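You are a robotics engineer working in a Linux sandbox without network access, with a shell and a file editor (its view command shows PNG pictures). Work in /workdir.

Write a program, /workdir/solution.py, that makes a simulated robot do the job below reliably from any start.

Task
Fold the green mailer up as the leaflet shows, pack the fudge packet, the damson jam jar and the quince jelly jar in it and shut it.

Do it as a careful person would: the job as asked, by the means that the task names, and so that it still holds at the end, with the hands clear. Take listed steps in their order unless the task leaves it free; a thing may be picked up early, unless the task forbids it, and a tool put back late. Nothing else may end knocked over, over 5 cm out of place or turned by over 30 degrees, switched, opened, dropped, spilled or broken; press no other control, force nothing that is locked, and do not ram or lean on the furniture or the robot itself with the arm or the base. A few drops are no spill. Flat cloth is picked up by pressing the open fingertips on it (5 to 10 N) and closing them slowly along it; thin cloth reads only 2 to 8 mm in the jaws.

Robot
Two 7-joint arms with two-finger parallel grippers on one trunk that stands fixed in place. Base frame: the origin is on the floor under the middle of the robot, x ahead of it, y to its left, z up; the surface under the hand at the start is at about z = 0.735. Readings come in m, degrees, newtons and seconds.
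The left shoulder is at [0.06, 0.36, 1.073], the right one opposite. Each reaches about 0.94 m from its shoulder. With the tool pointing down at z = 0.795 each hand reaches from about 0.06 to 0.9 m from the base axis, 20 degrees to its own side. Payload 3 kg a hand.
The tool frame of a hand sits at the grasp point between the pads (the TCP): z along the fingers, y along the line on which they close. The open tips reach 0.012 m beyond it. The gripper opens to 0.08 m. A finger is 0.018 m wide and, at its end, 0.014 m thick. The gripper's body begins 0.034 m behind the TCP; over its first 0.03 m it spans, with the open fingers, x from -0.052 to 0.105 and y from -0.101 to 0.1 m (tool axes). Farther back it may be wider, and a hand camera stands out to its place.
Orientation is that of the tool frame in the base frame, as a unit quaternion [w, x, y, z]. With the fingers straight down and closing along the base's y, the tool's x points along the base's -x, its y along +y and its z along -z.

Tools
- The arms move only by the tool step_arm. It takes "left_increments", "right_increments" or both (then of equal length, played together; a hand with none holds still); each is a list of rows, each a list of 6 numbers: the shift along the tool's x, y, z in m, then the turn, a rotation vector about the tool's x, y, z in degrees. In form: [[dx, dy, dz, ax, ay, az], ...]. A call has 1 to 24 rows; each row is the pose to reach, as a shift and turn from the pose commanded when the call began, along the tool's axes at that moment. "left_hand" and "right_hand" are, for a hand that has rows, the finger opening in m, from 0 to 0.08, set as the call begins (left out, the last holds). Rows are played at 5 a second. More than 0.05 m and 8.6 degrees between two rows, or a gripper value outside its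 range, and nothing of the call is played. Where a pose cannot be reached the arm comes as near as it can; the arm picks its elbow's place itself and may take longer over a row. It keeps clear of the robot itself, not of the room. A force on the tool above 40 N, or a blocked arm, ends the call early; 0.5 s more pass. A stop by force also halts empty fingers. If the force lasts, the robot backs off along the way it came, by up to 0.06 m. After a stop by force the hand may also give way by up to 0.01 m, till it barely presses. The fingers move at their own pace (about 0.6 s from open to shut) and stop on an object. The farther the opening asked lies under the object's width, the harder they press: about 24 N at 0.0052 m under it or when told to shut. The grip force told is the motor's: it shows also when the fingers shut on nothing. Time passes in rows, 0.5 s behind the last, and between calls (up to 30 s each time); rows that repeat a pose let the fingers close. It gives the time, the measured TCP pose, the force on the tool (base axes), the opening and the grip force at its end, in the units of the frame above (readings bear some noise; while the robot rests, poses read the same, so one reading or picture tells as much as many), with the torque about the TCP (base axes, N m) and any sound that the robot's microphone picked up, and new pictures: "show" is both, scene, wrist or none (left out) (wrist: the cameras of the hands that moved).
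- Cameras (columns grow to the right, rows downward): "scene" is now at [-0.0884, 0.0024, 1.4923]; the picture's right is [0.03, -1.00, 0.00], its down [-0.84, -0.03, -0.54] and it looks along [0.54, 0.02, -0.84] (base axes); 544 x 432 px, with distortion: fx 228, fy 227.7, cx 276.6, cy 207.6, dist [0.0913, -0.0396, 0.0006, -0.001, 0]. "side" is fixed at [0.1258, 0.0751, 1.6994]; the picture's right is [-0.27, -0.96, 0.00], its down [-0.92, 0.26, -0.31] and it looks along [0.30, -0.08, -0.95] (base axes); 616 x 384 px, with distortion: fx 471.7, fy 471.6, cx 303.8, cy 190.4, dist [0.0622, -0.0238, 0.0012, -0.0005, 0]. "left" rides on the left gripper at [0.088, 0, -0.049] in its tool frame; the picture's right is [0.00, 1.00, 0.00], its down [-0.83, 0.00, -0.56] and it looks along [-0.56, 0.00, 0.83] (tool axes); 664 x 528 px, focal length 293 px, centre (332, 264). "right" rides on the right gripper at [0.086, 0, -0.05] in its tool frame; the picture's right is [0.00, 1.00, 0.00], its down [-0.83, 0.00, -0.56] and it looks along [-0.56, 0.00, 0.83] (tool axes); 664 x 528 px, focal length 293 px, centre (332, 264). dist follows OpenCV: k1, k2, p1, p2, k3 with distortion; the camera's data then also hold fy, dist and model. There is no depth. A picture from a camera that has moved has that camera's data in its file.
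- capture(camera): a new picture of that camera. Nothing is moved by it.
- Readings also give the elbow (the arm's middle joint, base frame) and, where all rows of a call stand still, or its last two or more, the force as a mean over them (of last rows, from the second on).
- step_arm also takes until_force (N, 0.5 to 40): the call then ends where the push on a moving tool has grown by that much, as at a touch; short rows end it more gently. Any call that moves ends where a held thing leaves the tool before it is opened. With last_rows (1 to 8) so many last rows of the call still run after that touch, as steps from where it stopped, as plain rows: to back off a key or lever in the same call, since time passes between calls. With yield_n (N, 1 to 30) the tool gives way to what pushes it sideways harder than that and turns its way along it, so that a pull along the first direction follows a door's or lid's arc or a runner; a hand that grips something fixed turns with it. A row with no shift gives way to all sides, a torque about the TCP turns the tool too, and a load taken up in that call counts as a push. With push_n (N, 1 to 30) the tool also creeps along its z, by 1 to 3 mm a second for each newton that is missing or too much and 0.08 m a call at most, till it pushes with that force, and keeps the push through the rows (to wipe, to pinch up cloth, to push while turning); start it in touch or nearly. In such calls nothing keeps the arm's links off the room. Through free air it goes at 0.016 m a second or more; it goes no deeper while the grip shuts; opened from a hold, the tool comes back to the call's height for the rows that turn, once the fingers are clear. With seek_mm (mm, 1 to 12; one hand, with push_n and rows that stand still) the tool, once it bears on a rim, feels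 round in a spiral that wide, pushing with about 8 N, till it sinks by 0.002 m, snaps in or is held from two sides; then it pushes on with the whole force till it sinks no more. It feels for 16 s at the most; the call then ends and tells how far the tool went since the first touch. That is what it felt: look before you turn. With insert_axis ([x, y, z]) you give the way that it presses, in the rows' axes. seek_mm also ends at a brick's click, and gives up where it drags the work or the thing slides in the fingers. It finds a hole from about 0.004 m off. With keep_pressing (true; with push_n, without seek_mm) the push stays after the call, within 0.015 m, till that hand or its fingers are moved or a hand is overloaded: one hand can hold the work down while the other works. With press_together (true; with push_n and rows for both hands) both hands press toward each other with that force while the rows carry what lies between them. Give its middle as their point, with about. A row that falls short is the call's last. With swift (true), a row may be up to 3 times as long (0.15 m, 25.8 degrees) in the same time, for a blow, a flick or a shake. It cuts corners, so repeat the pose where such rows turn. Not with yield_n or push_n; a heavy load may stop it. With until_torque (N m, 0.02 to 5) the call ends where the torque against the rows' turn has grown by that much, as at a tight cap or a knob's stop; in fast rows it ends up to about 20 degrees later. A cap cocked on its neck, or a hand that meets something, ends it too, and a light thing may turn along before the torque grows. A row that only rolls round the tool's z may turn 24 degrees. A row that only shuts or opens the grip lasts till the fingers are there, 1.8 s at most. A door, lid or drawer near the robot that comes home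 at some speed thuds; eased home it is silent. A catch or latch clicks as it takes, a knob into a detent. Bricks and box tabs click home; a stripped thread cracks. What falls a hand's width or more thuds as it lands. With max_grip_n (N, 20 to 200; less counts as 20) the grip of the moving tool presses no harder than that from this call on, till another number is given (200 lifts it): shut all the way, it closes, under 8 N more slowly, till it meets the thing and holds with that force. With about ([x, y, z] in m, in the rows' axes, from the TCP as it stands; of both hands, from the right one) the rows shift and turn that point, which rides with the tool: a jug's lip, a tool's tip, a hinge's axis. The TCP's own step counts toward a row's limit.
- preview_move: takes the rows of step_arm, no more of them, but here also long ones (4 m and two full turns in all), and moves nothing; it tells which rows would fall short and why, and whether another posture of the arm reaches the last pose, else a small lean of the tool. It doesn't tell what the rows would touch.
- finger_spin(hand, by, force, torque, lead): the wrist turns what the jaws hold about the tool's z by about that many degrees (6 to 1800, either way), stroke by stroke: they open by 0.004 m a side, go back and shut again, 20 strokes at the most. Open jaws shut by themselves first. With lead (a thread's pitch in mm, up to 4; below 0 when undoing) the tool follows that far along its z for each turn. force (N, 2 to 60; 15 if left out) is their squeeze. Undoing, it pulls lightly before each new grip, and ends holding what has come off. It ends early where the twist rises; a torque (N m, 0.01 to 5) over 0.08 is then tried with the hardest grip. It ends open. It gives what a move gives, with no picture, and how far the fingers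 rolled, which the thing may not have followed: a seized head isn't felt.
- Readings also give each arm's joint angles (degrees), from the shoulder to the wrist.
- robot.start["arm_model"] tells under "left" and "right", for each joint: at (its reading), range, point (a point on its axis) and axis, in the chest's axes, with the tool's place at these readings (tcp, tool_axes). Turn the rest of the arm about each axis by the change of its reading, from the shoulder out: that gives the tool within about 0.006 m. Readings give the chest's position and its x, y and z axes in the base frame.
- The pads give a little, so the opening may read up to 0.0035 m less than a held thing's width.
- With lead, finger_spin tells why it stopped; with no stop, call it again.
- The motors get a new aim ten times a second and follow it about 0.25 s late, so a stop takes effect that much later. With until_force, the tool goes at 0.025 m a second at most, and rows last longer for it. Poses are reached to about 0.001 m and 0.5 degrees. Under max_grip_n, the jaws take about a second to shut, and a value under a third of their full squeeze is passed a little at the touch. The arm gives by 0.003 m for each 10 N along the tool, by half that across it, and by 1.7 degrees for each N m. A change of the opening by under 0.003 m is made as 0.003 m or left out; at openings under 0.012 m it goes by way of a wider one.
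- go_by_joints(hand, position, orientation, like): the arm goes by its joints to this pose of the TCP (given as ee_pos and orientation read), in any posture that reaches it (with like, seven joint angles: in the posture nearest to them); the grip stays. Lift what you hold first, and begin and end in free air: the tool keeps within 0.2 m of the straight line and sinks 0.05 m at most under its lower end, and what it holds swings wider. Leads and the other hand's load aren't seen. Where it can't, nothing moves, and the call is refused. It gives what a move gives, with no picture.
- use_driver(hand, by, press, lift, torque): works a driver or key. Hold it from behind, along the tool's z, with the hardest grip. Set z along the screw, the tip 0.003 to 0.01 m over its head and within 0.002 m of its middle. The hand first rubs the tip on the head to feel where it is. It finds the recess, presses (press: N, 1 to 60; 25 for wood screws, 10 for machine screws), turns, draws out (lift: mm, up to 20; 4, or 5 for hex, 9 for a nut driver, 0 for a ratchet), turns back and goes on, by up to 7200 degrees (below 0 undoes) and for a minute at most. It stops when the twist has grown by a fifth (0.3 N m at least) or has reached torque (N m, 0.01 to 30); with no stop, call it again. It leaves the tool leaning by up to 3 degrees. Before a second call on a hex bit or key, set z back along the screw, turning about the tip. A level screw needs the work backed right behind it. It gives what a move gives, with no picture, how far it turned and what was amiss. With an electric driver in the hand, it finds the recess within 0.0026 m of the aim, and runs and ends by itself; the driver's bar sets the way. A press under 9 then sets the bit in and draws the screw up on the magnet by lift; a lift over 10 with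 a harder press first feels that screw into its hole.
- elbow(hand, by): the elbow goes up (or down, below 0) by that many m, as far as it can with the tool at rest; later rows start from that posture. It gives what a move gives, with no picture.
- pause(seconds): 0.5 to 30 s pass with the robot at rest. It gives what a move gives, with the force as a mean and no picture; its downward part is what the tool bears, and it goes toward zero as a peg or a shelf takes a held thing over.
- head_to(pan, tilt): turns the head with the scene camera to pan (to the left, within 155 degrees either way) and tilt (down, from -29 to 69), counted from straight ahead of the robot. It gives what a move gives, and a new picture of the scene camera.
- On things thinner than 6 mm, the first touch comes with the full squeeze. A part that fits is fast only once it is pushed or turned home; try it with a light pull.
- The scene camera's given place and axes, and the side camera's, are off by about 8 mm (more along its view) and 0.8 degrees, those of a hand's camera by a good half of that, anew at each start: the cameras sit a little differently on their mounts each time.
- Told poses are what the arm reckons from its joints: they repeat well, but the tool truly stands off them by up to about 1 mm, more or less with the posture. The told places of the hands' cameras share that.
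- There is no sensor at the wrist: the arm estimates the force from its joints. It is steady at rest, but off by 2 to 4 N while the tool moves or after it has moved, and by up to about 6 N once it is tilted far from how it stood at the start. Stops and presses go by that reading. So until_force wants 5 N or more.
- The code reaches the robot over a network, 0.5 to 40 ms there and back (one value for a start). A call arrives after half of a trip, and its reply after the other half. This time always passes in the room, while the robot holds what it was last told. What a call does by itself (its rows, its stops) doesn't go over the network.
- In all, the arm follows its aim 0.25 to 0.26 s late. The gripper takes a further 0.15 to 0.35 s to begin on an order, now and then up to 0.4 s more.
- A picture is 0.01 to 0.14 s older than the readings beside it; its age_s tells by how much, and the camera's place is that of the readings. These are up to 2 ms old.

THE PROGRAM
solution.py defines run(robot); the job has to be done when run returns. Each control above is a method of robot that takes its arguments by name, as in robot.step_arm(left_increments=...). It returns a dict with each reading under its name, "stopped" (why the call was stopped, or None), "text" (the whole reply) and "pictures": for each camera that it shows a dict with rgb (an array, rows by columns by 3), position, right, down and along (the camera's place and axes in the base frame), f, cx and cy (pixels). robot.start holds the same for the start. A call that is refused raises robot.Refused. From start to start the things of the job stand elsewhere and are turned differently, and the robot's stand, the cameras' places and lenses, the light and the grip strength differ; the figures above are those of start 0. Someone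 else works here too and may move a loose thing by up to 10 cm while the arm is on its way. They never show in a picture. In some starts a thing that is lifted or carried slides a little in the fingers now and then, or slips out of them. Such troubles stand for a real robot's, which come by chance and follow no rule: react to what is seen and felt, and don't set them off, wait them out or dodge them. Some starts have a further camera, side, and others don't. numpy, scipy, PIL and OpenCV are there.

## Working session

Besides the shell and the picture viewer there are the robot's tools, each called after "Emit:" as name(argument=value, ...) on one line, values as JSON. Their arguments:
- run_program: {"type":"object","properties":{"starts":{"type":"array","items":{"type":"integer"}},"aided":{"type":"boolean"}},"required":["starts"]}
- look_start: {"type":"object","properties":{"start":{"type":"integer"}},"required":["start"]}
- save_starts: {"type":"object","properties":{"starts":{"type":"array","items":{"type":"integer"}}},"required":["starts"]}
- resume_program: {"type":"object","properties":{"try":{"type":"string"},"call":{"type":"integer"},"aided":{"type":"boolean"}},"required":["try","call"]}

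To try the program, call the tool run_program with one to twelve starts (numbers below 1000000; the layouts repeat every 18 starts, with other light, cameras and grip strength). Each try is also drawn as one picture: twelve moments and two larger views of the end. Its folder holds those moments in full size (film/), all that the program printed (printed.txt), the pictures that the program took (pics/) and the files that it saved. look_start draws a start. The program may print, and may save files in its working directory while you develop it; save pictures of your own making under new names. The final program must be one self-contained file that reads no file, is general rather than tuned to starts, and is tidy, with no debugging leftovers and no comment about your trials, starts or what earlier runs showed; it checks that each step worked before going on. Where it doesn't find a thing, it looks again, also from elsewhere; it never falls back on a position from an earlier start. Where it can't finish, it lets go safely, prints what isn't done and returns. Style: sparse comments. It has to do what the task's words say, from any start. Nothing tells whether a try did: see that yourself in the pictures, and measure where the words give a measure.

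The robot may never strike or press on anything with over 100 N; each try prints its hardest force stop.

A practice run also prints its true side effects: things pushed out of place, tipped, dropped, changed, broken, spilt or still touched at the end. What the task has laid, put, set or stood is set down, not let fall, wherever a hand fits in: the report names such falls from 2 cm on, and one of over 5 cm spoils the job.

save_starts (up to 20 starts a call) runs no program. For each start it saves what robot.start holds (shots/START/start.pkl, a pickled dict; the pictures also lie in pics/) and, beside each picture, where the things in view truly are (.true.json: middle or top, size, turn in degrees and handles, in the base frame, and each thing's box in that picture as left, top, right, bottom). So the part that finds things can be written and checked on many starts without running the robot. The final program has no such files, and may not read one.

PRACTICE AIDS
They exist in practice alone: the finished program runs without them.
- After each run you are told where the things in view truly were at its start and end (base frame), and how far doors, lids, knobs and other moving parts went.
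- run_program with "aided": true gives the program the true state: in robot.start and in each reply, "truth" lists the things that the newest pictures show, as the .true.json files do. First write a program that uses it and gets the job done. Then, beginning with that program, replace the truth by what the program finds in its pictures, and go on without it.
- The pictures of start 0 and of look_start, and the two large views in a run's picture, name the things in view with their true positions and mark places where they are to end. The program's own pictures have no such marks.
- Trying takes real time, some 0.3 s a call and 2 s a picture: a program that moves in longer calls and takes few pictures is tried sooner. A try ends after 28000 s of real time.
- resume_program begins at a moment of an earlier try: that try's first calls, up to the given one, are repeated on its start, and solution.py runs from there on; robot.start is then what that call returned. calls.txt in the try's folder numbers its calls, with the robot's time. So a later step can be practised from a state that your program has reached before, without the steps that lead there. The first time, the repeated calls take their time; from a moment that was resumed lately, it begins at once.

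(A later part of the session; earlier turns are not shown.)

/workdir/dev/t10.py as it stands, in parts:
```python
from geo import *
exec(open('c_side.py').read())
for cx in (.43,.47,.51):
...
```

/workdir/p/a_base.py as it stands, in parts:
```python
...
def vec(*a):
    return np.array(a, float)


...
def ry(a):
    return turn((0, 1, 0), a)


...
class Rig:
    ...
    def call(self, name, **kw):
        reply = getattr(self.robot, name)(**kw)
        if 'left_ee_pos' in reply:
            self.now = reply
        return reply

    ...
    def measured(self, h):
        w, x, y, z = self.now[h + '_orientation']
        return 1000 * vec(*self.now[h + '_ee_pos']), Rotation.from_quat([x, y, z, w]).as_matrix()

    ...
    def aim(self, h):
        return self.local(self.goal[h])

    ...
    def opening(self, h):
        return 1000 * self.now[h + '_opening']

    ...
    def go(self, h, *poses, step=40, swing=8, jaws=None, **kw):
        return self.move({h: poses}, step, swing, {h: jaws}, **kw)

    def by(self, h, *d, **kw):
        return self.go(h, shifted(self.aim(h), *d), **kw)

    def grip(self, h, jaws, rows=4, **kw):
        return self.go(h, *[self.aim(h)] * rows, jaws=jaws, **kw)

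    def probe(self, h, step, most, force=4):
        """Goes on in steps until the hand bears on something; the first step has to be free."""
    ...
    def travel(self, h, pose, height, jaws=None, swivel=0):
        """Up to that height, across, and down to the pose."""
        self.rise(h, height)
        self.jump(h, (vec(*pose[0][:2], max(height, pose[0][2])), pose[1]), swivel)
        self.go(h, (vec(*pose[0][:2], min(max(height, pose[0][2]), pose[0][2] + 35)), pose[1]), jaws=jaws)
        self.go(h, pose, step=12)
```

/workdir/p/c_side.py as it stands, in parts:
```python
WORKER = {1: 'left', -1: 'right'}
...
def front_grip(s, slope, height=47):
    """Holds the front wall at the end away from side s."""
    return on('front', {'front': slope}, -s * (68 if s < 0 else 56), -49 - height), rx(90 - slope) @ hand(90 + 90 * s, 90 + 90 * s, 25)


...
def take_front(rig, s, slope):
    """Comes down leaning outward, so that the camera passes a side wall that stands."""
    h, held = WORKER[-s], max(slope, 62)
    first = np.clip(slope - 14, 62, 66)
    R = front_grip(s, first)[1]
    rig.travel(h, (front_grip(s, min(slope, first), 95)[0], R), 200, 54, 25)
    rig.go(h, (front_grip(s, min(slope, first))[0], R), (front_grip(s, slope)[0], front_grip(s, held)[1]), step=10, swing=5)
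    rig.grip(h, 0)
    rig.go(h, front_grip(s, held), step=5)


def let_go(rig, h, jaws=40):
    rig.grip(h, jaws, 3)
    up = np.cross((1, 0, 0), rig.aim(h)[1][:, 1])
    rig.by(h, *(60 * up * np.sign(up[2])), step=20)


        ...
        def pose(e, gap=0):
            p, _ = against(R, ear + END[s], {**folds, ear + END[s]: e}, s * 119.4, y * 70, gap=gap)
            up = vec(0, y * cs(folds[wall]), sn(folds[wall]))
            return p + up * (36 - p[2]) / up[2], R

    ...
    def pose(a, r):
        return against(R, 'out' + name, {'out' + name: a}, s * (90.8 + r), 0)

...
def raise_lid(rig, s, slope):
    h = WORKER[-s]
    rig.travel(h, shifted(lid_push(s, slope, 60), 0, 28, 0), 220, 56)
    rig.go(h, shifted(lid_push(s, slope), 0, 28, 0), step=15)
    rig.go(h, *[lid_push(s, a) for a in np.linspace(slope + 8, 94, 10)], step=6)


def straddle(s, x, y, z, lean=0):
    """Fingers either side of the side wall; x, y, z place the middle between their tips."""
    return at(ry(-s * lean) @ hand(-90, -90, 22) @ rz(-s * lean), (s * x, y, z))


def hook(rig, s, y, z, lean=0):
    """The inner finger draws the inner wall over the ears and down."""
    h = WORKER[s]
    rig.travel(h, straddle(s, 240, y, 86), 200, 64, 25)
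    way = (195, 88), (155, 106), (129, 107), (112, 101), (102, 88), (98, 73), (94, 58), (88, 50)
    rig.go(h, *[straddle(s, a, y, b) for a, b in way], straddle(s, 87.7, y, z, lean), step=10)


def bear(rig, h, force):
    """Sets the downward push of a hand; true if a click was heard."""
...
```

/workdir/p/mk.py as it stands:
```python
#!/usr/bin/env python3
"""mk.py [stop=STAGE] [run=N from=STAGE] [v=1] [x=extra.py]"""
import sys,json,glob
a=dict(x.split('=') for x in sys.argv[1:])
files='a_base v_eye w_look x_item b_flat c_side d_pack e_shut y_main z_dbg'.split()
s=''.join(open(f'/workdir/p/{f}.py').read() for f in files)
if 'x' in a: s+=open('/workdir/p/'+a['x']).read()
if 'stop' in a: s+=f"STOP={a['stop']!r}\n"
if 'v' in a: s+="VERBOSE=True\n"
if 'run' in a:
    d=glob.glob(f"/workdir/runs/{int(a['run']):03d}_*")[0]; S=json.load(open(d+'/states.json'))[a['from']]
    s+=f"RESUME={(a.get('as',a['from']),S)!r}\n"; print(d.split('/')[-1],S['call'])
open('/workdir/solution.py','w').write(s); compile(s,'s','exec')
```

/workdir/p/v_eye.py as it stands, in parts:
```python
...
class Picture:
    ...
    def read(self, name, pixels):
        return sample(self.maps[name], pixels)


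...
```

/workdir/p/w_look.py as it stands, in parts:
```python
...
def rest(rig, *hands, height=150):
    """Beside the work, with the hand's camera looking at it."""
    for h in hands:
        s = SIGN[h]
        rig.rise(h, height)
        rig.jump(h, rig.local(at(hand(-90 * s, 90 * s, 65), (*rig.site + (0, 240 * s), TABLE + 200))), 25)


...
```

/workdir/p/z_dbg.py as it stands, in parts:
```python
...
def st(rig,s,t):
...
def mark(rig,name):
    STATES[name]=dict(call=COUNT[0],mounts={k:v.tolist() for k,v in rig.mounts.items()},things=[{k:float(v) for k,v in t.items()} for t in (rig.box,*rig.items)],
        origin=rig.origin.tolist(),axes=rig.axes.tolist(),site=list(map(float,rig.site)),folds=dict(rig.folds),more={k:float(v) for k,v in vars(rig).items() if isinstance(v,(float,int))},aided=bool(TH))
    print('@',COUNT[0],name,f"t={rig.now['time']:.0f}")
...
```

View /tmp/o.png

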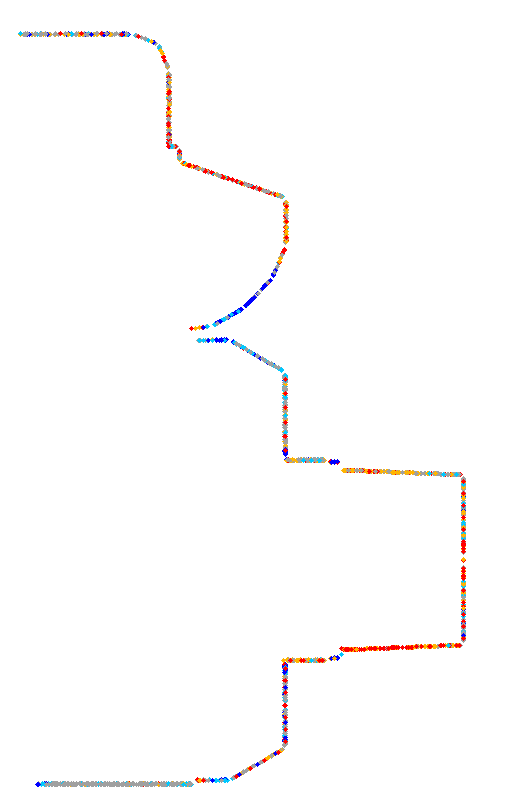

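Emit:
resume_program(try="128_start0", call=195, aided=true)

```text
start 0: the program ran to its end; ended at 681 s after 239 calls; force stops 3, the hardest at 49 N; side effects: treat box front is still touched; treat box right inner is still touched; treat box left side is still touched; treat box left inner is still touched; picture: runs/131_start0/film.png
truly, at the start (base frame, m): green mailer middle [0.356, -0.044, 0.736], turned -61.0 degrees; fudge packet middle [0.535, -0.258, 0.744], turned -79.0 degrees; green mailer inside top [0.359, -0.042, 0.738], turned -61.0 degrees; damson jam jar middle [0.29, 0.311, 0.755], turned 96.0 degrees; quince jelly jar middle [0.527, 0.223, 0.755], turned 25.0 degrees; leaflet middle [0.75, -0.106, 0.868], turned -99.0 degrees; green mailer left lid wing middle [0.445, 0.123, 0.736], turned to 0.0 degrees (shut 90.0, open 0.0); green mailer right lid wing middle [0.545, -0.055, 0.736], turned to 0.0 degrees (shut 90.0, open 0.0); green mailer right back ear middle [0.478, -0.1, 0.736], turned to 0.0 degrees (shut 90.0, open 0.0); green mailer tuck flap middle [0.561, 0.071, 0.736], turned to -0.0 degrees (shut 90.0, open 0.0); green mailer left back ear middle [0.372, 0.09, 0.736], turned to 0.0 degrees (shut 90.0, open 0.0); green mailer right inner wall middle [0.449, -0.211, 0.736], turned to -0.0 degrees (shut 90.0, open 0.0); green mailer right wall top middle [0.433, -0.181, 0.736], turned to -0.0 degrees (shut 90.0, open 0.0); green mailer lid middle [0.495, 0.034, 0.736], turned to -0.0 degrees (shut 90.0, open 0.0); green mailer right outer wall middle [0.416, -0.151, 0.736], turned to -0.0 degrees (shut 90.0, open 0.0); green mailer back wall middle [0.426, -0.004, 0.736], turned to -0.0 degrees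 (shut 90.0, open 0.0)
truly, at the end (base frame, m): green mailer middle [0.473, 0.004, 0.737], turned 92.0 degrees; fudge packet middle [0.451, -0.4, 0.744], turned 0.0 degrees; green mailer inside top [0.469, 0.004, 0.739], turned 92.0 degrees; damson jam jar middle [0.459, 0.482, 0.755], turned 96.0 degrees; quince jelly jar middle [0.58, 0.481, 0.755], turned 25.0 degrees; green mailer left inner wall middle [0.476, -0.076, 0.773], turned to 102.6 degrees (shut 90.0, open 0.0); green mailer left outer wall middle [0.476, -0.087, 0.769], turned to 89.4 degrees (shut 90.0, open 0.0); green mailer left front ear middle [0.505, -0.083, 0.769], turned to 89.4 degrees (shut 90.0, open 0.0); green mailer left wall top middle [0.476, -0.084, 0.802], turned to 67.8 degrees (shut 90.0, open 0.0); green mailer right front ear middle [0.498, 0.096, 0.768], turned to 81.5 degrees (shut 90.0, open 0.0); green mailer left back ear middle [0.442, -0.085, 0.771], turned to 89.3 degrees (shut 90.0, open 0.0); green mailer front wall middle [0.523, 0.006, 0.769], turned to 86.7 degrees (shut 90.0, open 0.0); green mailer right outer wall middle [0.468, 0.119, 0.757], turned to 40.3 degrees (shut 90.0, open 0.0); green mailer right wall top middle [0.466, 0.145, 0.78], turned to 0.0 degrees (shut 90.0, open 0.0); green mailer right back ear middle [0.434, 0.096, 0.77], turned to 74.3 degrees (shut 90.0, open 0.0); green mailer back wall middle [0.417, 0.002, 0.768], turned to 78.5 degrees (shut 90.0, open 0.0)
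truly, parts that move: green mailer left lid wing turns from 90 (shut) to 0 (open) degrees: 0 at the start, 0 to 0.5 on the way, 0.3 at the end; green mailer right lid wing turns from 90 (shut) to 0 (open) degrees: 0 at the start, 0 to 4.8 on the way, 1.4 at the end; green mailer right back ear turns from 90 (shut) to 0 (open) degrees: 0 at the start, 0 to 130.4 on the way, 74.3 at the end; green mailer tuck flap turns from 90 (shut) to 0 (open) degrees: -0 at the start, -0 to 0.1 on the way, 0.1 at the end; green mailer left back ear turns from 90 (shut) to 0 (open) degrees: 0 at the start, 0 to 133.3 on the way, 89.3 at the end; green mailer right inner wall turns from 90 (shut) to 0 (open) degrees: -0 at the start, -0 to 7.2 on the way, 3.2 at the end; green mailer right wall top turns from 90 (shut) to 0 (open) degrees: -0 at the start, -0.4 to 8.1 on the way, 0 at the end; green mailer lid turns from 90 (shut) to 0 (open) degrees: -0 at the start, -0.2 to 5.5 on the way, 1.3 at the end
[-2.  5. 20.] [-0.76  0.11  0.14] box-4,2,0.6 T0
349 37 f85 b77 l1 o90.4 t70.0 tab=74.45,3.6 g=1.3 op16.6 [-89.  -9.  41.] [-3.  9. 36.] [-1.13  0.09  0.09] box-4,2,0.6 T0
358 shut f85 b78? l1 o90.3 t62.8 tab=84.45,3.7 g=23.7 op9.0 [-92.  -7.  43.] [-6. -1. -1.] [-0.2  -0.28  0.48] box-4,1,0.9 T0
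365 light f85 b78? l1 o90.2 t62.7 tab=83.46,3.7 g=3.0 op9.6 [-92.  -7.  43.] [-3.  0. -2.] [-0.15  0.01  0.33] box-5,1,1.4 T0
372 30 f86 b78? l1 o90.5 t66.1 tab=82.38,3.3 g=5.5 op10.6 [-91.  -8.  42.] [-10.   7.  29.] [-0.74 -0.06  0.29] box-5,1,1.4 T0
376 open f86 b78? l1 o89.8 t62.3 tab=77.82,4.2 g=0.2 op16.6 [-92.  -9.  42.] [ 1. -0. -1.] [0.02 0.06 0.19] box-5,0,1.6 T0
  MSG 379 stopped in row 1 (right hand): the force on the tool passed its limit at 43 N (the readings are from after the stop); the commanded pose is now the measured one
  l p=[ 69 -50 50] F=[-1 -1 9] o=3 q=[ -3 33 32 132 31 13 -96]
  r p=[-89 -11 41] F=[ 3 -1 4] o=17 q=[  4  34  26 123  -8  43 -145]
  MSG 386 stopped in row 2 (right hand): the held thing left the tool; the commanded pose is now the measured one
  l p=[ 69 -51 50] F=[ 0 -2 3] o=3 q=[ -3 33 32 132 31 13 -97]
  r p=[-90 -12 40] F=[-1 4 4] o=12 q=[  4  33  26 124 -10  41 -145]
393 37 f87 b79 l1 o90.2 t70.2 tab=80.21,3.0 g=0.0 op16.6 [-90. -14.  39.] [-5.  5. 23.] [-0.64 -0.28  0.04] box-5,-1,2.3 T0
403 shut f87 b78? l1 o90.3 t62.6 tab=84.58,3.7 g=24.2 op9.0 [-91. -12.  42.] [-6. -0. -2.] [ 0.02 -0.28  0.29] box-4,-1,2.1 T0
410 light f87 b78? l1 o90.4 t62.2 tab=84.48,3.7 g=24.0 op9.3 [-91. -13.  41.] [-10.   3.  13.] [0.2  0.16 0.4 ] box-5,-1,2.4 T0
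416 light f87 b78? l1 o90.4 t64.2 tab=81.92,3.6 g=3.5 op10.9 [-90. -13.  40.] [-7.  3. 16.] [-0.22 -0.06  0.09] box-4,-2,2.5 T0
423 30 f87 b79? l1 o90.4 t68.3 tab=81.17,3.1 g=5.4 op11.5 [-90. -14.  39.] [-10.   6.  29.] [-0.89 -0.05  0.08] box-4,-2,2.5 T0
427 open f87 b79 l1 o90.5 t70.7 tab=76.07,3.3 g=0.4 op16.6 [-89. -14.  39.] [-6.  5. 23.] [-0.62 -0.27 -0.08] box-4,-2,2.6 T0
  MSG 429 stopped in row 3 (right hand): the force on the tool passed its limit at 49 N (the readings are from after the stop); the commanded pose is now the measured one
  l p=[ 69 -50 48] F=[-2 1 3] o=3 q=[ -3 33 32 132 31 12 -96]
  r p=[-88 -16 39] F=[-1 0 2] o=17 q=[  4  33  26 125 -10  37 -144]
432 37 f87 b78 l1 o89.4 t67.6 tab=74.48,4.2 g=0.2 op16.6 [-88. -16.  39.] [-1.  0.  2.] [-0.12  0.03  0.02] box-4,-2,2.6 T0
FAILED 434 Trouble('the tab did not click into its slot') ['latch_left:1037', 'latch:1018']
```

```bash
cd /workdir/runs/131_start0; head -24 printed.txt | cut -c1-190; echo; grep -v "^  " ../112_start4/printed.txt | cut -c1-150 | head -32
```

```text
@ 195 prepare_sides t=356
203 see 0.88 at 471,7,90 err -0.0,-0.8,-0.2 front=64 back=59 
224 see 0.85 at 470,6,91 err -0.6,-0.1,-0.1 front=64 back=49 fearR=94(-12) bearR=0?(+80) outR=64(-5) topR=0(+5) inR=1(+5) 
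236 see 0.89 at 472,6,91 err 0.2,-0.2,0.2 front=63 back=50 fearR=93(-13) bearR=74 outR=63(-3) topR=0(+4) 
257 see 0.87 at 470,7,90 err 1.1,-0.3,0.1 front=62 back=49 fearL=94(-12) bearL=0?(+80) outL=64(-3) inL=1(+4) fearR=92(-10) bearR=74 outR=58 
@ 257 hook_left t=507
273 palm f89 b52? l-0 o87.2 t62.7 tab=51.76,15.2 g=0.0 op63.4 [-86. -24.  43.] [-3.  3. 15.] [-0.35 -1.25  0.16] box1,-0,0.0 T0
289 lid f90 b90? l5 o87.6 t60.3 tab=51.62,15.3 g=0.7 op63.7 [-86. -23.  44.] [-0. -3. 13.] [-0.14 -1.12 -0.15] box0,-0,0.3 T0
298 P f91 b91 l1 o88.8 t75.8 tab=68.00,4.9 g=1.4 op25.9 [-85. -20.  41.] [ 2. -3. 20.] [-0.38 -0.08  0.12] box-0,-1,-0.3 T0
  MSG 302 stopped in row 6 (left hand): the force on the tool passed its limit at 49 N (the readings are from after the stop); the commanded pose is now the measured one
  l p=[ 68 -79 64] F=[-3 0 2] o=53 q=[ 0 38 24 114 24 47 -83]
  r p=[-86 -21 42] F=[0 1 2] o=26 q=[  5  35  25 119  -6  47 -146]
313 18 f85 b76 l1 o89.2 t68.6 tab=68.68,5.4 g=8.3 op19.8 [-88. -19.  42.] [-3. -1. 12.] [-0.44  0.25  0.31] box-6,2,0.9 T0
  MSG 314 stopped in row 7 (right hand): the held thing left the tool; the commanded pose is now the measured one
  l p=[ 69 -50 51] F=[-3 0 4] o=3 q=[ -4 33 32 132 31 14 -97]
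  r p=[-88 -18 46] F=[-1 0 -2] o=18 q=[  4  35  26 119  -6  49 -147]
319 up f85 b76? l1 o89.4 t64.8 tab=70.04,5.4 g=1.7 op18.6 [-88. -19.  46.] [-4. -1. -2.] [ 0.22 -0.11  0.11] box-5,2,0.9 T1
323 moved f84 b76 l1 o89.6 t63.6 tab=69.22,5.7 g=1.8 op18.6 [-88.  -6.  47.] [-3. -4. -2.] [ 0.09 -0.13  0.07] box-5,5,-0.4 T1
@ 323 latch_left t=593
  MSG 324 stopped in row 8 (right hand): the held thing left the tool; the commanded pose is now the measured one
  l p=[ 70 -49 51] F=[-2 1 5] o=3 q=[ -3 33 32 132 31 14 -96]
  r p=[-89 -6 46] F=[ 0 0 -1] o=13 q=[  4  34  26 122  -5  47 -147]
329 shut f85 b76? l1 o90.4 t58.5 tab=81.80,4.2 g=3.4 op10.2 [-90.  -6.  46.] [-5. -1. -1.] [-0.08  0.03  0.17] box-4,4,-0.0 T0
  MSG 330 stopped in row 3 (right hand): the held thing left the tool; the commanded pose is now the measured one

18 f88 b81 l1 o89.0 t80.9 tab=70.99,3.4 g=3.0 op18.6 [-85. -22.  39.] [ 3. -1.  8.] [-0.12  0.27  0.01] box-1,1,-0.2 T0 
up f88 b80 l1 o89.2 t75.9 tab=74.50,3.3 g=0.8 op17.9 [-87. -19.  44.] [3. 0. 0.] [0.14 0.15 0.17] box-0,0,-0.1 T0 
moved f88 b80 l0 o89.3 t74.2 tab=75.21,3.3 g=1.1 op17.9 [-87.  -4.  43.] [ 4. -1.  1.] [0.22 0.37 0.18] box-0,1,-0.2 T0 
shut f89 b80 l0 o90.0 t68.9 tab=84.50,3.1 g=35.8 op9.1 [-88.  -4.  43.] [ 3. -1.  1.] [0.12 0.29 0.08] box0,0,-0.1 T0 stopped in row 4 (right hand): t
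light f89 b80 l0 o90.3 t68.4 tab=84.52,3.1 g=36.8 op9.1 [-87.  -5.  43.] [ 0.  3. 14.] [0.29 0.42 0.1 ] box1,-0,0.2 T0 
light f89 b79 l0 o89.9 t70.2 tab=82.78,3.0 g=6.6 op10.3 [-87.  -5.  41.] [-0.  3. 11.] [-0.35  0.42  0.19] box0,-0,-0.0 T0 
30 f89 b79 l0 o90.0 t70.1 tab=82.78,2.9 g=6.6 op10.3 [-87.  -6.  41.] [-3.  9. 29.] [-0.61  0.31  0.17] box0,-0,0.0 T0 
open f89 b79 l0 o89.5 t69.2 tab=77.05,3.6 g=0.5 op16.4 [-87.  -6.  41.] [1. 2. 4.] [-0.04  0.15 -0.06] box-0,-0,0.1 T0 
37 f89 b79 l0 o89.5 t73.4 tab=76.56,3.2 g=0.1 op16.3 [-87.  -7.  40.] [-4.  8. 36.] [-1.12  0.03 -0.1 ] box0,-0,0.3 T0 
shut f89 b79 l0 o90.1 t67.9 tab=84.55,3.2 g=35.5 op9.1 [-88.  -5.  45.] [-2.  0.  1.] [ 0.1   0.14 -0.18] box0,-0,0.2 T0 
light f89 b79 l0 o90.1 t67.4 tab=84.23,3.2 g=2.7 op9.3 [-87.  -5.  45.] [-1.  0.  1.] [ 0.08  0.19 -0.06] box0,-0,0.1 T0 
30 f89 b79 l0 o90.3 t70.9 tab=83.52,2.8 g=5.6 op9.8 [-87.  -7.  41.] [-4.  7. 29.] [-0.52  0.35  0.2 ] box1,-0,0.2 T0 
open f89 b79 l0 o89.5 t69.0 tab=77.17,3.6 g=0.5 op16.4 [-87.  -7.  41.] [1. 1. 4.] [ 0.06  0.01 -0.01] box-0,-0,0.4 T0 
37 f89 b79 l0 o89.7 t73.7 tab=76.54,3.1 g=0.0 op16.3 [-86.  -7.  40.] [-4.  9. 36.] [-1.05  0.06 -0.03] box0,-0,0.3 T0 
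shut f89 b79 l0 o90.2 t67.4 tab=84.56,3.2 g=35.8 op9.1 [-87.  -5.  42.] [-2.  1.  4.] [-0.07  0.05 -0.12] box1,-0,0.0 T0 
light f89 b78 l0 o90.1 t66.7 tab=84.38,3.3 g=3.4 op9.3 [-87.  -5.  42.] [ 1. -0.  2.] [ 0.34  0.31 -0.04] box1,0,0.0 T0 
30 f89 b79 l0 o90.4 t70.1 tab=83.44,2.9 g=5.1 op9.8 [-87.  -6.  41.] [-4.  8. 31.] [-0.6   0.45  0.07] box1,-1,0.2 T0 
open f89 b80 l0 o90.4 t73.7 tab=83.31,2.5 g=0.1 op15.8 [-86.  -7.  40.] [-1.  7. 25.] [-0.57  0.23  0.06] box1,-1,0.2 T0 
latched f89 b81 l-0 o90.4 t79.5 tab=83.38,1.8 g=0.1 CLICK op15.8 [-85.  -9.  39.] [-2.  6. 25.] [-0.56  0.15  0.01] box1,-0,0.5 T0 heard: click
one front=89 back=88 fearL=90? outL=90 topL=78 inL=101 fearR=87 bearR=88? outR=58 |-0,-0,0.5 
@ 386 one
@ 400 handed
hooked f89 b88 l-1 o89.6 t97.8 tab=57.44,5.8 g=0.6 op26.3 [87. -4. 43.] [-0.  0.  2.] [-0.25 -0.22  0.15] box8,-0,0.2 T0 
@ 412 hooked
shut f89 b88 l-1 o90.4 t82.6 tab=68.20,3.3 g=25.5 op17.8 [87. -4. 44.] [1. 1. 4.] [-0.15  0.35  0.02] box5,-1,0.1 T0 
jam f89 b88 l-1 o90.4 t82.4 tab=68.31,3.3 g=24.6 op17.8 [87. -4. 44.] [1. 1. 4.] [-0.17  0.35  0.02] box4,-1,0.1 T0 
jam f89 b88 l-1 o90.0 t70.3 tab=84.56,2.9 g=36.2 op9.2 [87. -5. 44.] [0. 1. 0.] [-0.22 -0.02  0.06] box-0,-1,-0.1 T0 
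light f89 b88 l-1 o90.1 t70.4 tab=84.55,2.9 g=35.6 op9.2 [87. -5. 44.] [ 2.  4. 15.] [-0.43 -0.14  0.18] box-1,-2,-0.0 T0 
light f89 b88 l-1 o90.2 t69.7 tab=82.90,3.0 g=0.6 op10.4 [87. -6. 42.] [ 0.  2. 12.] [-0.41 -0.03  0.  ] box-1,-2,-0.0 T0 
30 f89 b88 l-0 o90.2 t72.5 tab=84.58,2.6 g=36.4 op9.3 [86. -6. 41.] [ 2.  5. 29.] [-0.01 -0.14 -0.09] box-1,-2,0.2 T0 
open f89 b88 l-0 o89.7 t75.6 tab=83.26,2.4 g=0.1 op16.3 [86. -6. 41.] [-1. -1.  1.] [-0.23 -0.16  0.25] box-1,-2,0.4 T0 
latched f89 b89 l-0 o90.3 t90.5 tab=83.27,0.5 g=0.1 CLICK op16.3 [85. -6. 39.] [-1.  5. 27.] [-0.93 -0.2   0.05] box-1,-2,0.3 T0 heard: click
```

```bash
cd /workdir/p; python3 - <<'E'
s=open('c_side.py').read()
s=s.replace("""    R = front_grip(s, first)[1]
    rig.travel(h, (front_grip(s, min(slope, first), 95)[0], R), 200, 54, 25)
    rig.go(h, (front_grip(s, min(slope, first))[0], R),""","""    R, line = front_grip(s, first)[1], min(slope, max(first, slope - 10))
    rig.travel(h, (front_grip(s, line, 95)[0], R), 200, 54, 25)
    rig.go(h, (front_grip(s, line)[0], R),""")
open('c_side.py','w').write(s)
E
cat > x2.py <<'E'
def xp(rig):
    s=-1; h, other = WORKER[s], WORKER[-s]
    rig.go(other, front_grip(s, 90), step=3)
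    hook(rig, s, -18, 42, 5)
    rig.probe(h, (0, 0, -2), 12, 12)
    rig.grip(other, 20)
    rig.by(h, 0, 3, 0, step=1)
    let_go(rig, other, 26)
    rest(rig, other)
    raise_lid(rig, s, rig.box['back']); mark(rig,'lid')
    rig.by(h, 0, 3, -2, step=2)
    (p, R), Q, palm = rig.aim(h), ry(3.3 * s), vec(11 * s, -49, 64)
    p = palm + Q @ (p - palm) + vec(1.5 * s, 0, 0)
    rig.go(h, (p, Q @ R), (p + vec(s, 0, 1), straddle(s, 0, 0, 0)[1]), step=1, swing=1); st(rig,s,'level')
    bear(rig,h,32); st(rig,s,'32')
    rig.call('pause',seconds=30); st(rig,s,'held')
    rig.grip(h,40); st(rig,s,'40')
    rig.grip(h,26); st(rig,s,'26'); mark(rig,'26')
    bear(rig,h,15); st(rig,s,'15')
    rig.grip(h,0,10,max_grip_n=20); st(rig,s,'shut')
    bear(rig,h,33); st(rig,s,'33')
    rig.call('pause',seconds=15); st(rig,s,'wait')
    rig.grip(h,16,8); rig.goal[h]=rig.measured(h); st(rig,s,'open')
    bear(rig,h,34); st(rig,s,'34')
STAGES=(xp,)
E
./mk.py run=131 from=hook_left as=xp x=x2.py v=1
```

```text
131_start0 257
```

Emit:
resume_program(try="131_start0", call=257, aided=true)

```text
start 0: the program ran to its end; ended at 623 s after 76 calls; force stops 1, the hardest at 46 N; side effects: treat box right dust is still touched; treat box left side is still touched; treat box left inner is still touched; treat box left roll is still touched; picture: runs/132_start0/film.png
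truly, at the start (base frame, m): green mailer middle [0.356, -0.044, 0.736], turned -61.0 degrees; fudge packet middle [0.535, -0.258, 0.744], turned -79.0 degrees; green mailer inside top [0.359, -0.042, 0.738], turned -61.0 degrees; damson jam jar middle [0.29, 0.311, 0.755], turned 96.0 degrees; quince jelly jar middle [0.527, 0.223, 0.755], turned 25.0 degrees; leaflet middle [0.75, -0.106, 0.868], turned -99.0 degrees; green mailer left lid wing middle [0.445, 0.123, 0.736], turned to 0.0 degrees (shut 90.0, open 0.0); green mailer right lid wing middle [0.545, -0.055, 0.736], turned to 0.0 degrees (shut 90.0, open 0.0); green mailer right back ear middle [0.478, -0.1, 0.736], turned to 0.0 degrees (shut 90.0, open 0.0); green mailer tuck flap middle [0.561, 0.071, 0.736], turned to -0.0 degrees (shut 90.0, open 0.0); green mailer left back ear middle [0.372, 0.09, 0.736], turned to 0.0 degrees (shut 90.0, open 0.0); green mailer right inner wall middle [0.449, -0.211, 0.736], turned to -0.0 degrees (shut 90.0, open 0.0); green mailer right wall top middle [0.433, -0.181, 0.736], turned to -0.0 degrees (shut 90.0, open 0.0); green mailer lid middle [0.495, 0.034, 0.736], turned to -0.0 degrees (shut 90.0, open 0.0); green mailer right outer wall middle [0.416, -0.151, 0.736], turned to -0.0 degrees (shut 90.0, open 0.0); green mailer back wall middle [0.426, -0.004, 0.736], turned to -0.0 degrees (shut 90.0, open 0.0)
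truly, at the end (base frame, m): green mailer middle [0.476, 0.005, 0.737], turned 86.0 degrees; fudge packet middle [0.451, -0.4, 0.744], turned 0.0 degrees; green mailer inside top [0.472, 0.006, 0.738], turned 86.0 degrees; damson jam jar middle [0.459, 0.482, 0.755], turned 96.0 degrees; quince jelly jar middle [0.58, 0.481, 0.755], turned 25.0 degrees; green mailer left front ear middle [0.503, -0.084, 0.769], turned to 89.2 degrees (shut 90.0, open 0.0); green mailer left inner wall middle [0.471, -0.072, 0.771], turned to 80.4 degrees (shut 90.0, open 0.0); green mailer left outer wall middle [0.47, -0.086, 0.768], turned to 89.0 degrees (shut 90.0, open 0.0); green mailer left wall top middle [0.471, -0.083, 0.8], turned to 85.7 degrees (shut 90.0, open 0.0); green mailer right lid wing middle [0.434, 0.111, 0.847], turned to 1.5 degrees (shut 90.0, open 0.0); green mailer left back ear middle [0.442, -0.08, 0.767], turned to 89.3 degrees (shut 90.0, open 0.0); green mailer right inner wall middle [0.485, 0.151, 0.821], turned to 1.0 degrees (shut 90.0, open 0.0); green mailer right wall top middle [0.484, 0.133, 0.792], turned to 0.1 degrees (shut 90.0, open 0.0); green mailer front wall middle [0.529, 0.002, 0.767], turned to 82.1 degrees (shut 90.0, open 0.0); green mailer lid middle [0.427, 0.008, 0.847], turned to 2.3 degrees (shut 90.0, open 0.0); green mailer left lid wing middle [0.42, -0.094, 0.847], turned to 0.0 degrees (shut 90.0, open 0.0)
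truly, parts that move: green mailer left lid wing turns from 90 (shut) to 0 (open) degrees: 0 at the start, 0 to 0 on the way, 0 at the end; green mailer right lid wing turns from 90 (shut) to 0 (open) degrees: 0 at the start, 0 to 3.4 on the way, 1.5 at the end; green mailer right back ear turns from 90 (shut) to 0 (open) degrees: 0 at the start, 0 to 130.4 on the way, 87.4 at the end; green mailer tuck flap turns from 90 (shut) to 0 (open) degrees: -0 at the start, -0 to 0.1 on the way, 0.1 at the end; green mailer left back ear turns from 90 (shut) to 0 (open) degrees: 0 at the start, 0 to 133.3 on the way, 89.3 at the end; green mailer right inner wall turns from 90 (shut) to 0 (open) degrees: -0 at the start, -0 to 7.2 on the way, 1 at the end; green mailer right wall top turns from 90 (shut) to 0 (open) degrees: -0 at the start, -0.4 to 8.1 on the way, 0.1 at the end; green mailer lid turns from 90 (shut) to 0 (open) degrees: -0 at the start, -0.2 to 5.8 on the way, 2.3 at the end
@ 257 xp t=507
@ 284 lid t=554
289 level f84 b92? l5 o87.6 t79.6 tab=48.49,14.9 g=0.0 op63.7 [-85. -22.  40.] [ 4. -2. 21.] [-0.45  0.22  0.  ] box0,-1,-0.7 T1
294 32 f84 b92? l4 o87.6 t79.9 tab=48.39,14.9 g=0.6 op63.7 [-85. -22.  40.] [ 2. -1. 32.] [-0.65  0.2  -0.11] box0,-1,-1.1 T0
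298 held f84 b87? l4 o88.6 t93.7 tab=48.13,12.5 g=0.1 op63.4 [-86. -22.  38.] [-1. -2. 27.] [-0.43  0.09 -0.11] box-0,-2,-1.7 T1
302 40 f84 b86? l4 o89.0 t93.9 tab=59.27,5.7 g=0.1 op39.7 [-86. -22.  38.] [-1. -3. 27.] [-0.42  0.08 -0.1 ] box-1,-2,-1.6 T1
306 26 f84 b92? l3 o89.1 t93.1 tab=65.30,3.5 g=2.6 op26.6 [-85. -22.  39.] [ 2. -3. 27.] [-0.47  0.05 -0.04] box-0,-2,-1.7 T1
@ 306 26 t=594
311 15 f84 b91? l3 o89.1 t92.7 tab=65.51,3.5 g=1.7 op26.6 [-85. -21.  39.] [ 4. -7. 15.] [-0.1   0.02 -0.01] box-1,-2,-1.6 T1
315 shut f83 b90? l3 o89.0 t90.2 tab=66.57,3.5 g=18.6 op21.1 [-87. -21.  39.] [ 3. -5. 15.] [-0.04  0.15  0.17] box-3,-2,-2.0 T0
321 33 f83 b90? l3 o89.0 t90.2 tab=66.79,3.4 g=18.3 op20.8 [-86. -21.  39.] [-3.  2. 33.] [-0.16  0.13  0.15] box-3,-2,-2.0 T0
325 wait f83 b90? l3 o89.0 t90.0 tab=66.79,3.4 g=18.3 op20.8 [-87. -21.  39.] [-3.  2. 33.] [-0.26  0.02  0.18] box-3,-2,-2.0 T0
329 open f82 b90? l2 o89.0 t87.2 tab=67.98,3.4 g=16.1 op19.8 [-87. -21.  39.] [-3. -3.  3.] [ 0.2  -0.43 -0.04] box-3,-3,-3.0 T0
  MSG 330 stopped in row 3 (right hand): the force on the tool passed its limit at 46 N (the readings are from after the stop); the commanded pose is now the measured one
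  l p=[ 96 12 136] F=[-1 2 3] o=56 q=[ 30  8  -3 144  81  36 -136]
  r p=[-87 -22 39] F=[ 0 -2 2] o=20 q=[  3  36  27 120  -7  46 -146]
333 34 f82 b88? l2 o89.0 t85.7 tab=68.75,3.4 g=15.3 op19.5 [-87. -22.  39.] [-0. -2.  2.] [ 0.05 -0.11  0.09] box-3,-5,-3.3 T0
DONE
@ 333 end t=623
```

```bash
cd /workdir/p; cat > x2.py <<'E'
def xp(rig):
    s=-1; h, other = WORKER[s], WORKER[-s]
    bear(rig,h,4); rig.goal[h]=rig.measured(h); z=rig.pose(h)[0][2]-straddle(s,0,0,0)[0][2]; print(z)
    rig.go(h,straddle(s,87.4,-15,z+5),step=2); st(rig,s,'up')
    rig.go(h,straddle(s,87.4,-2,z+5),step=3); st(rig,s,'moved'); mark(rig,'moved')
    rig.grip(h,0,10,max_grip_n=20); st(rig,s,'shut')
    for _ in range(4):
        if rig.opening(h) > 11: rig.by(h, 0, 0, .8); st(rig,s,'jam')
    mark(rig,'shut')
    bear(rig,h,32); st(rig,s,'33')
    rig.call('pause',seconds=15); st(rig,s,'wait')
    rig.grip(h,16,8); rig.goal[h]=rig.measured(h); st(rig,s,'open')
    bear(rig,h,32); st(rig,s,'34')
STAGES=(xp,)
E
./mk.py run=132 from=26 as=xp x=x2.py v=1
```

```text
132_start0 306
```

Emit:
resume_program(try="132_start0", call=306, aided=true)

```text
start 0: the program ran to its end; ended at 637 s after 54 calls; force stops 0; side effects: treat box lid is still touched; treat box left side is still touched; treat box left inner is still touched; treat box left roll is still touched; picture: runs/133_start0/film.png
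truly, at the start (base frame, m): green mailer middle [0.356, -0.044, 0.736], turned -61.0 degrees; fudge packet middle [0.535, -0.258, 0.744], turned -79.0 degrees; green mailer inside top [0.359, -0.042, 0.738], turned -61.0 degrees; damson jam jar middle [0.29, 0.311, 0.755], turned 96.0 degrees; quince jelly jar middle [0.527, 0.223, 0.755], turned 25.0 degrees; leaflet middle [0.75, -0.106, 0.868], turned -99.0 degrees; green mailer left lid wing middle [0.445, 0.123, 0.736], turned to 0.0 degrees (shut 90.0, open 0.0); green mailer right lid wing middle [0.545, -0.055, 0.736], turned to 0.0 degrees (shut 90.0, open 0.0); green mailer right back ear middle [0.478, -0.1, 0.736], turned to 0.0 degrees (shut 90.0, open 0.0); green mailer tuck flap middle [0.561, 0.071, 0.736], turned to -0.0 degrees (shut 90.0, open 0.0); green mailer left back ear middle [0.372, 0.09, 0.736], turned to 0.0 degrees (shut 90.0, open 0.0); green mailer right inner wall middle [0.449, -0.211, 0.736], turned to -0.0 degrees (shut 90.0, open 0.0); green mailer right wall top middle [0.433, -0.181, 0.736], turned to -0.0 degrees (shut 90.0, open 0.0); green mailer lid middle [0.495, 0.034, 0.736], turned to -0.0 degrees (shut 90.0, open 0.0); green mailer right outer wall middle [0.416, -0.151, 0.736], turned to -0.0 degrees (shut 90.0, open 0.0); green mailer back wall middle [0.426, -0.004, 0.736], turned to -0.0 degrees (shut 90.0, open 0.0)
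truly, at the end (base frame, m): green mailer middle [0.467, 0.008, 0.739], turned 82.0 degrees; fudge packet middle [0.451, -0.4, 0.744], turned 0.0 degrees; green mailer inside top [0.463, 0.008, 0.74], turned 82.0 degrees; damson jam jar middle [0.459, 0.482, 0.755], turned 96.0 degrees; quince jelly jar middle [0.58, 0.481, 0.755], turned 25.0 degrees; green mailer left front ear middle [0.49, -0.083, 0.77], turned to 91.2 degrees (shut 90.0, open 0.0); green mailer left inner wall middle [0.458, -0.072, 0.773], turned to 100.4 degrees (shut 90.0, open 0.0); green mailer left outer wall middle [0.456, -0.083, 0.77], turned to 90.0 degrees (shut 90.0, open 0.0); green mailer right lid wing middle [0.436, 0.115, 0.851], turned to 1.5 degrees (shut 90.0, open 0.0); green mailer left wall top middle [0.458, -0.079, 0.803], turned to 72.5 degrees (shut 90.0, open 0.0); green mailer left back ear middle [0.428, -0.075, 0.77], turned to 89.5 degrees (shut 90.0, open 0.0); green mailer right inner wall middle [0.491, 0.151, 0.823], turned to 1.0 degrees (shut 90.0, open 0.0); green mailer right wall top middle [0.487, 0.133, 0.794], turned to 0.1 degrees (shut 90.0, open 0.0); green mailer front wall middle [0.523, 0.0, 0.767], turned to 79.4 degrees (shut 90.0, open 0.0); green mailer lid middle [0.421, 0.014, 0.851], turned to 1.6 degrees (shut 90.0, open 0.0); green mailer right back ear middle [0.452, 0.1, 0.77], turned to 85.3 degrees (shut 90.0, open 0.0)
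truly, parts that move: green mailer left lid wing turns from 90 (shut) to 0 (open) degrees: 0 at the start, 0 to 0 on the way, 0 at the end; green mailer right lid wing turns from 90 (shut) to 0 (open) degrees: 0 at the start, 0 to 3.4 on the way, 1.5 at the end; green mailer right back ear turns from 90 (shut) to 0 (open) degrees: 0 at the start, 0 to 87.4 on the way, 85.3 at the end; green mailer tuck flap turns from 90 (shut) to 0 (open) degrees: -0 at the start, -0 to 0.1 on the way, 0.1 at the end; green mailer left back ear turns from 90 (shut) to 0 (open) degrees: 0 at the start, 0 to 89.5 on the way, 89.5 at the end; green mailer right inner wall turns from 90 (shut) to 0 (open) degrees: -0 at the start, -0 to 1.1 on the way, 1 at the end; green mailer right wall top turns from 90 (shut) to 0 (open) degrees: -0 at the start, -0 to 0.1 on the way, 0.1 at the end; green mailer lid turns from 90 (shut) to 0 (open) degrees: -0 at the start, -0.2 to 5.8 on the way, 1.6 at the end
@ 306 xp t=594
27.79563858882856
314 up f82 b86? l2 o88.8 t87.3 tab=61.76,5.6 g=0.8 op25.9 [-89. -17.  41.] [-2. -1. -2.] [ 0.13 -0.21 -0.13] box-6,-4,-6.1 T1
318 moved f82 b86? l2 o89.0 t86.5 tab=63.00,5.1 g=1.1 op26.2 [-89.  -4.  42.] [-0. -1. -1.] [ 0.03  0.13 -0.09] box-5,4,-8.5 T3
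@ 318 moved t=601
322 shut f80 b89? l3 o89.2 t76.8 tab=73.93,3.2 g=19.1 op16.6 [-88.  -4.  42.] [-1. -0. -2.] [ 0.   -0.11 -0.06] box-2,9,-5.4 T2
326 jam f80 b89? l3 o89.2 t76.7 tab=74.04,3.2 g=18.8 op16.6 [-88.  -4.  42.] [-2. -0. -2.] [ 0.01 -0.13 -0.04] box-2,9,-5.4 T2
330 jam f80 b88? l4 o89.2 t76.3 tab=74.38,3.2 g=18.8 op16.6 [-88.  -4.  42.] [-1. -1. -4.] [ 0.19 -0.04 -0.08] box-1,9,-5.5 T2
334 jam f80 b88? l3 o89.2 t75.7 tab=74.62,3.3 g=18.0 op16.3 [-88.  -5.  44.] [-0. -1. -4.] [0.17 0.07 0.03] box-1,9,-5.5 T2
338 jam f80 b86? l3 o89.3 t75.2 tab=75.07,3.2 g=17.4 op16.0 [-88.  -5.  45.] [-1. -1. -3.] [ 0.14  0.   -0.03] box-1,9,-5.3 T3
@ 338 shut t=608
347 33 f80 b90? l4 o89.7 t74.1 tab=75.09,3.2 g=17.0 op15.7 [-88.  -4.  41.] [-5. 12. 33.] [-0.46 -0.07 -0.22] box-1,9,-5.2 T1
351 wait f80 b89? l4 o89.9 t73.8 tab=75.32,3.2 g=16.5 op15.7 [-88.  -5.  41.] [-5.  9. 32.] [-0.56 -0.02 -0.18] box-1,8,-5.5 T1
355 open f79 b90? l2 o89.4 t73.6 tab=76.44,3.2 g=4.0 op16.3 [-88.  -6.  41.] [-1. -2. -2.] [0.13 0.02 0.01] box-0,4,-7.8 T0
360 34 f79 b87? l2 o90.0 t72.5 tab=76.47,3.1 g=2.6 op16.6 [-88.  -9.  41.] [-3.  2. 32.] [-0.88  0.17  0.07] box-0,3,-7.2 T3
DONE
@ 360 end t=637
```

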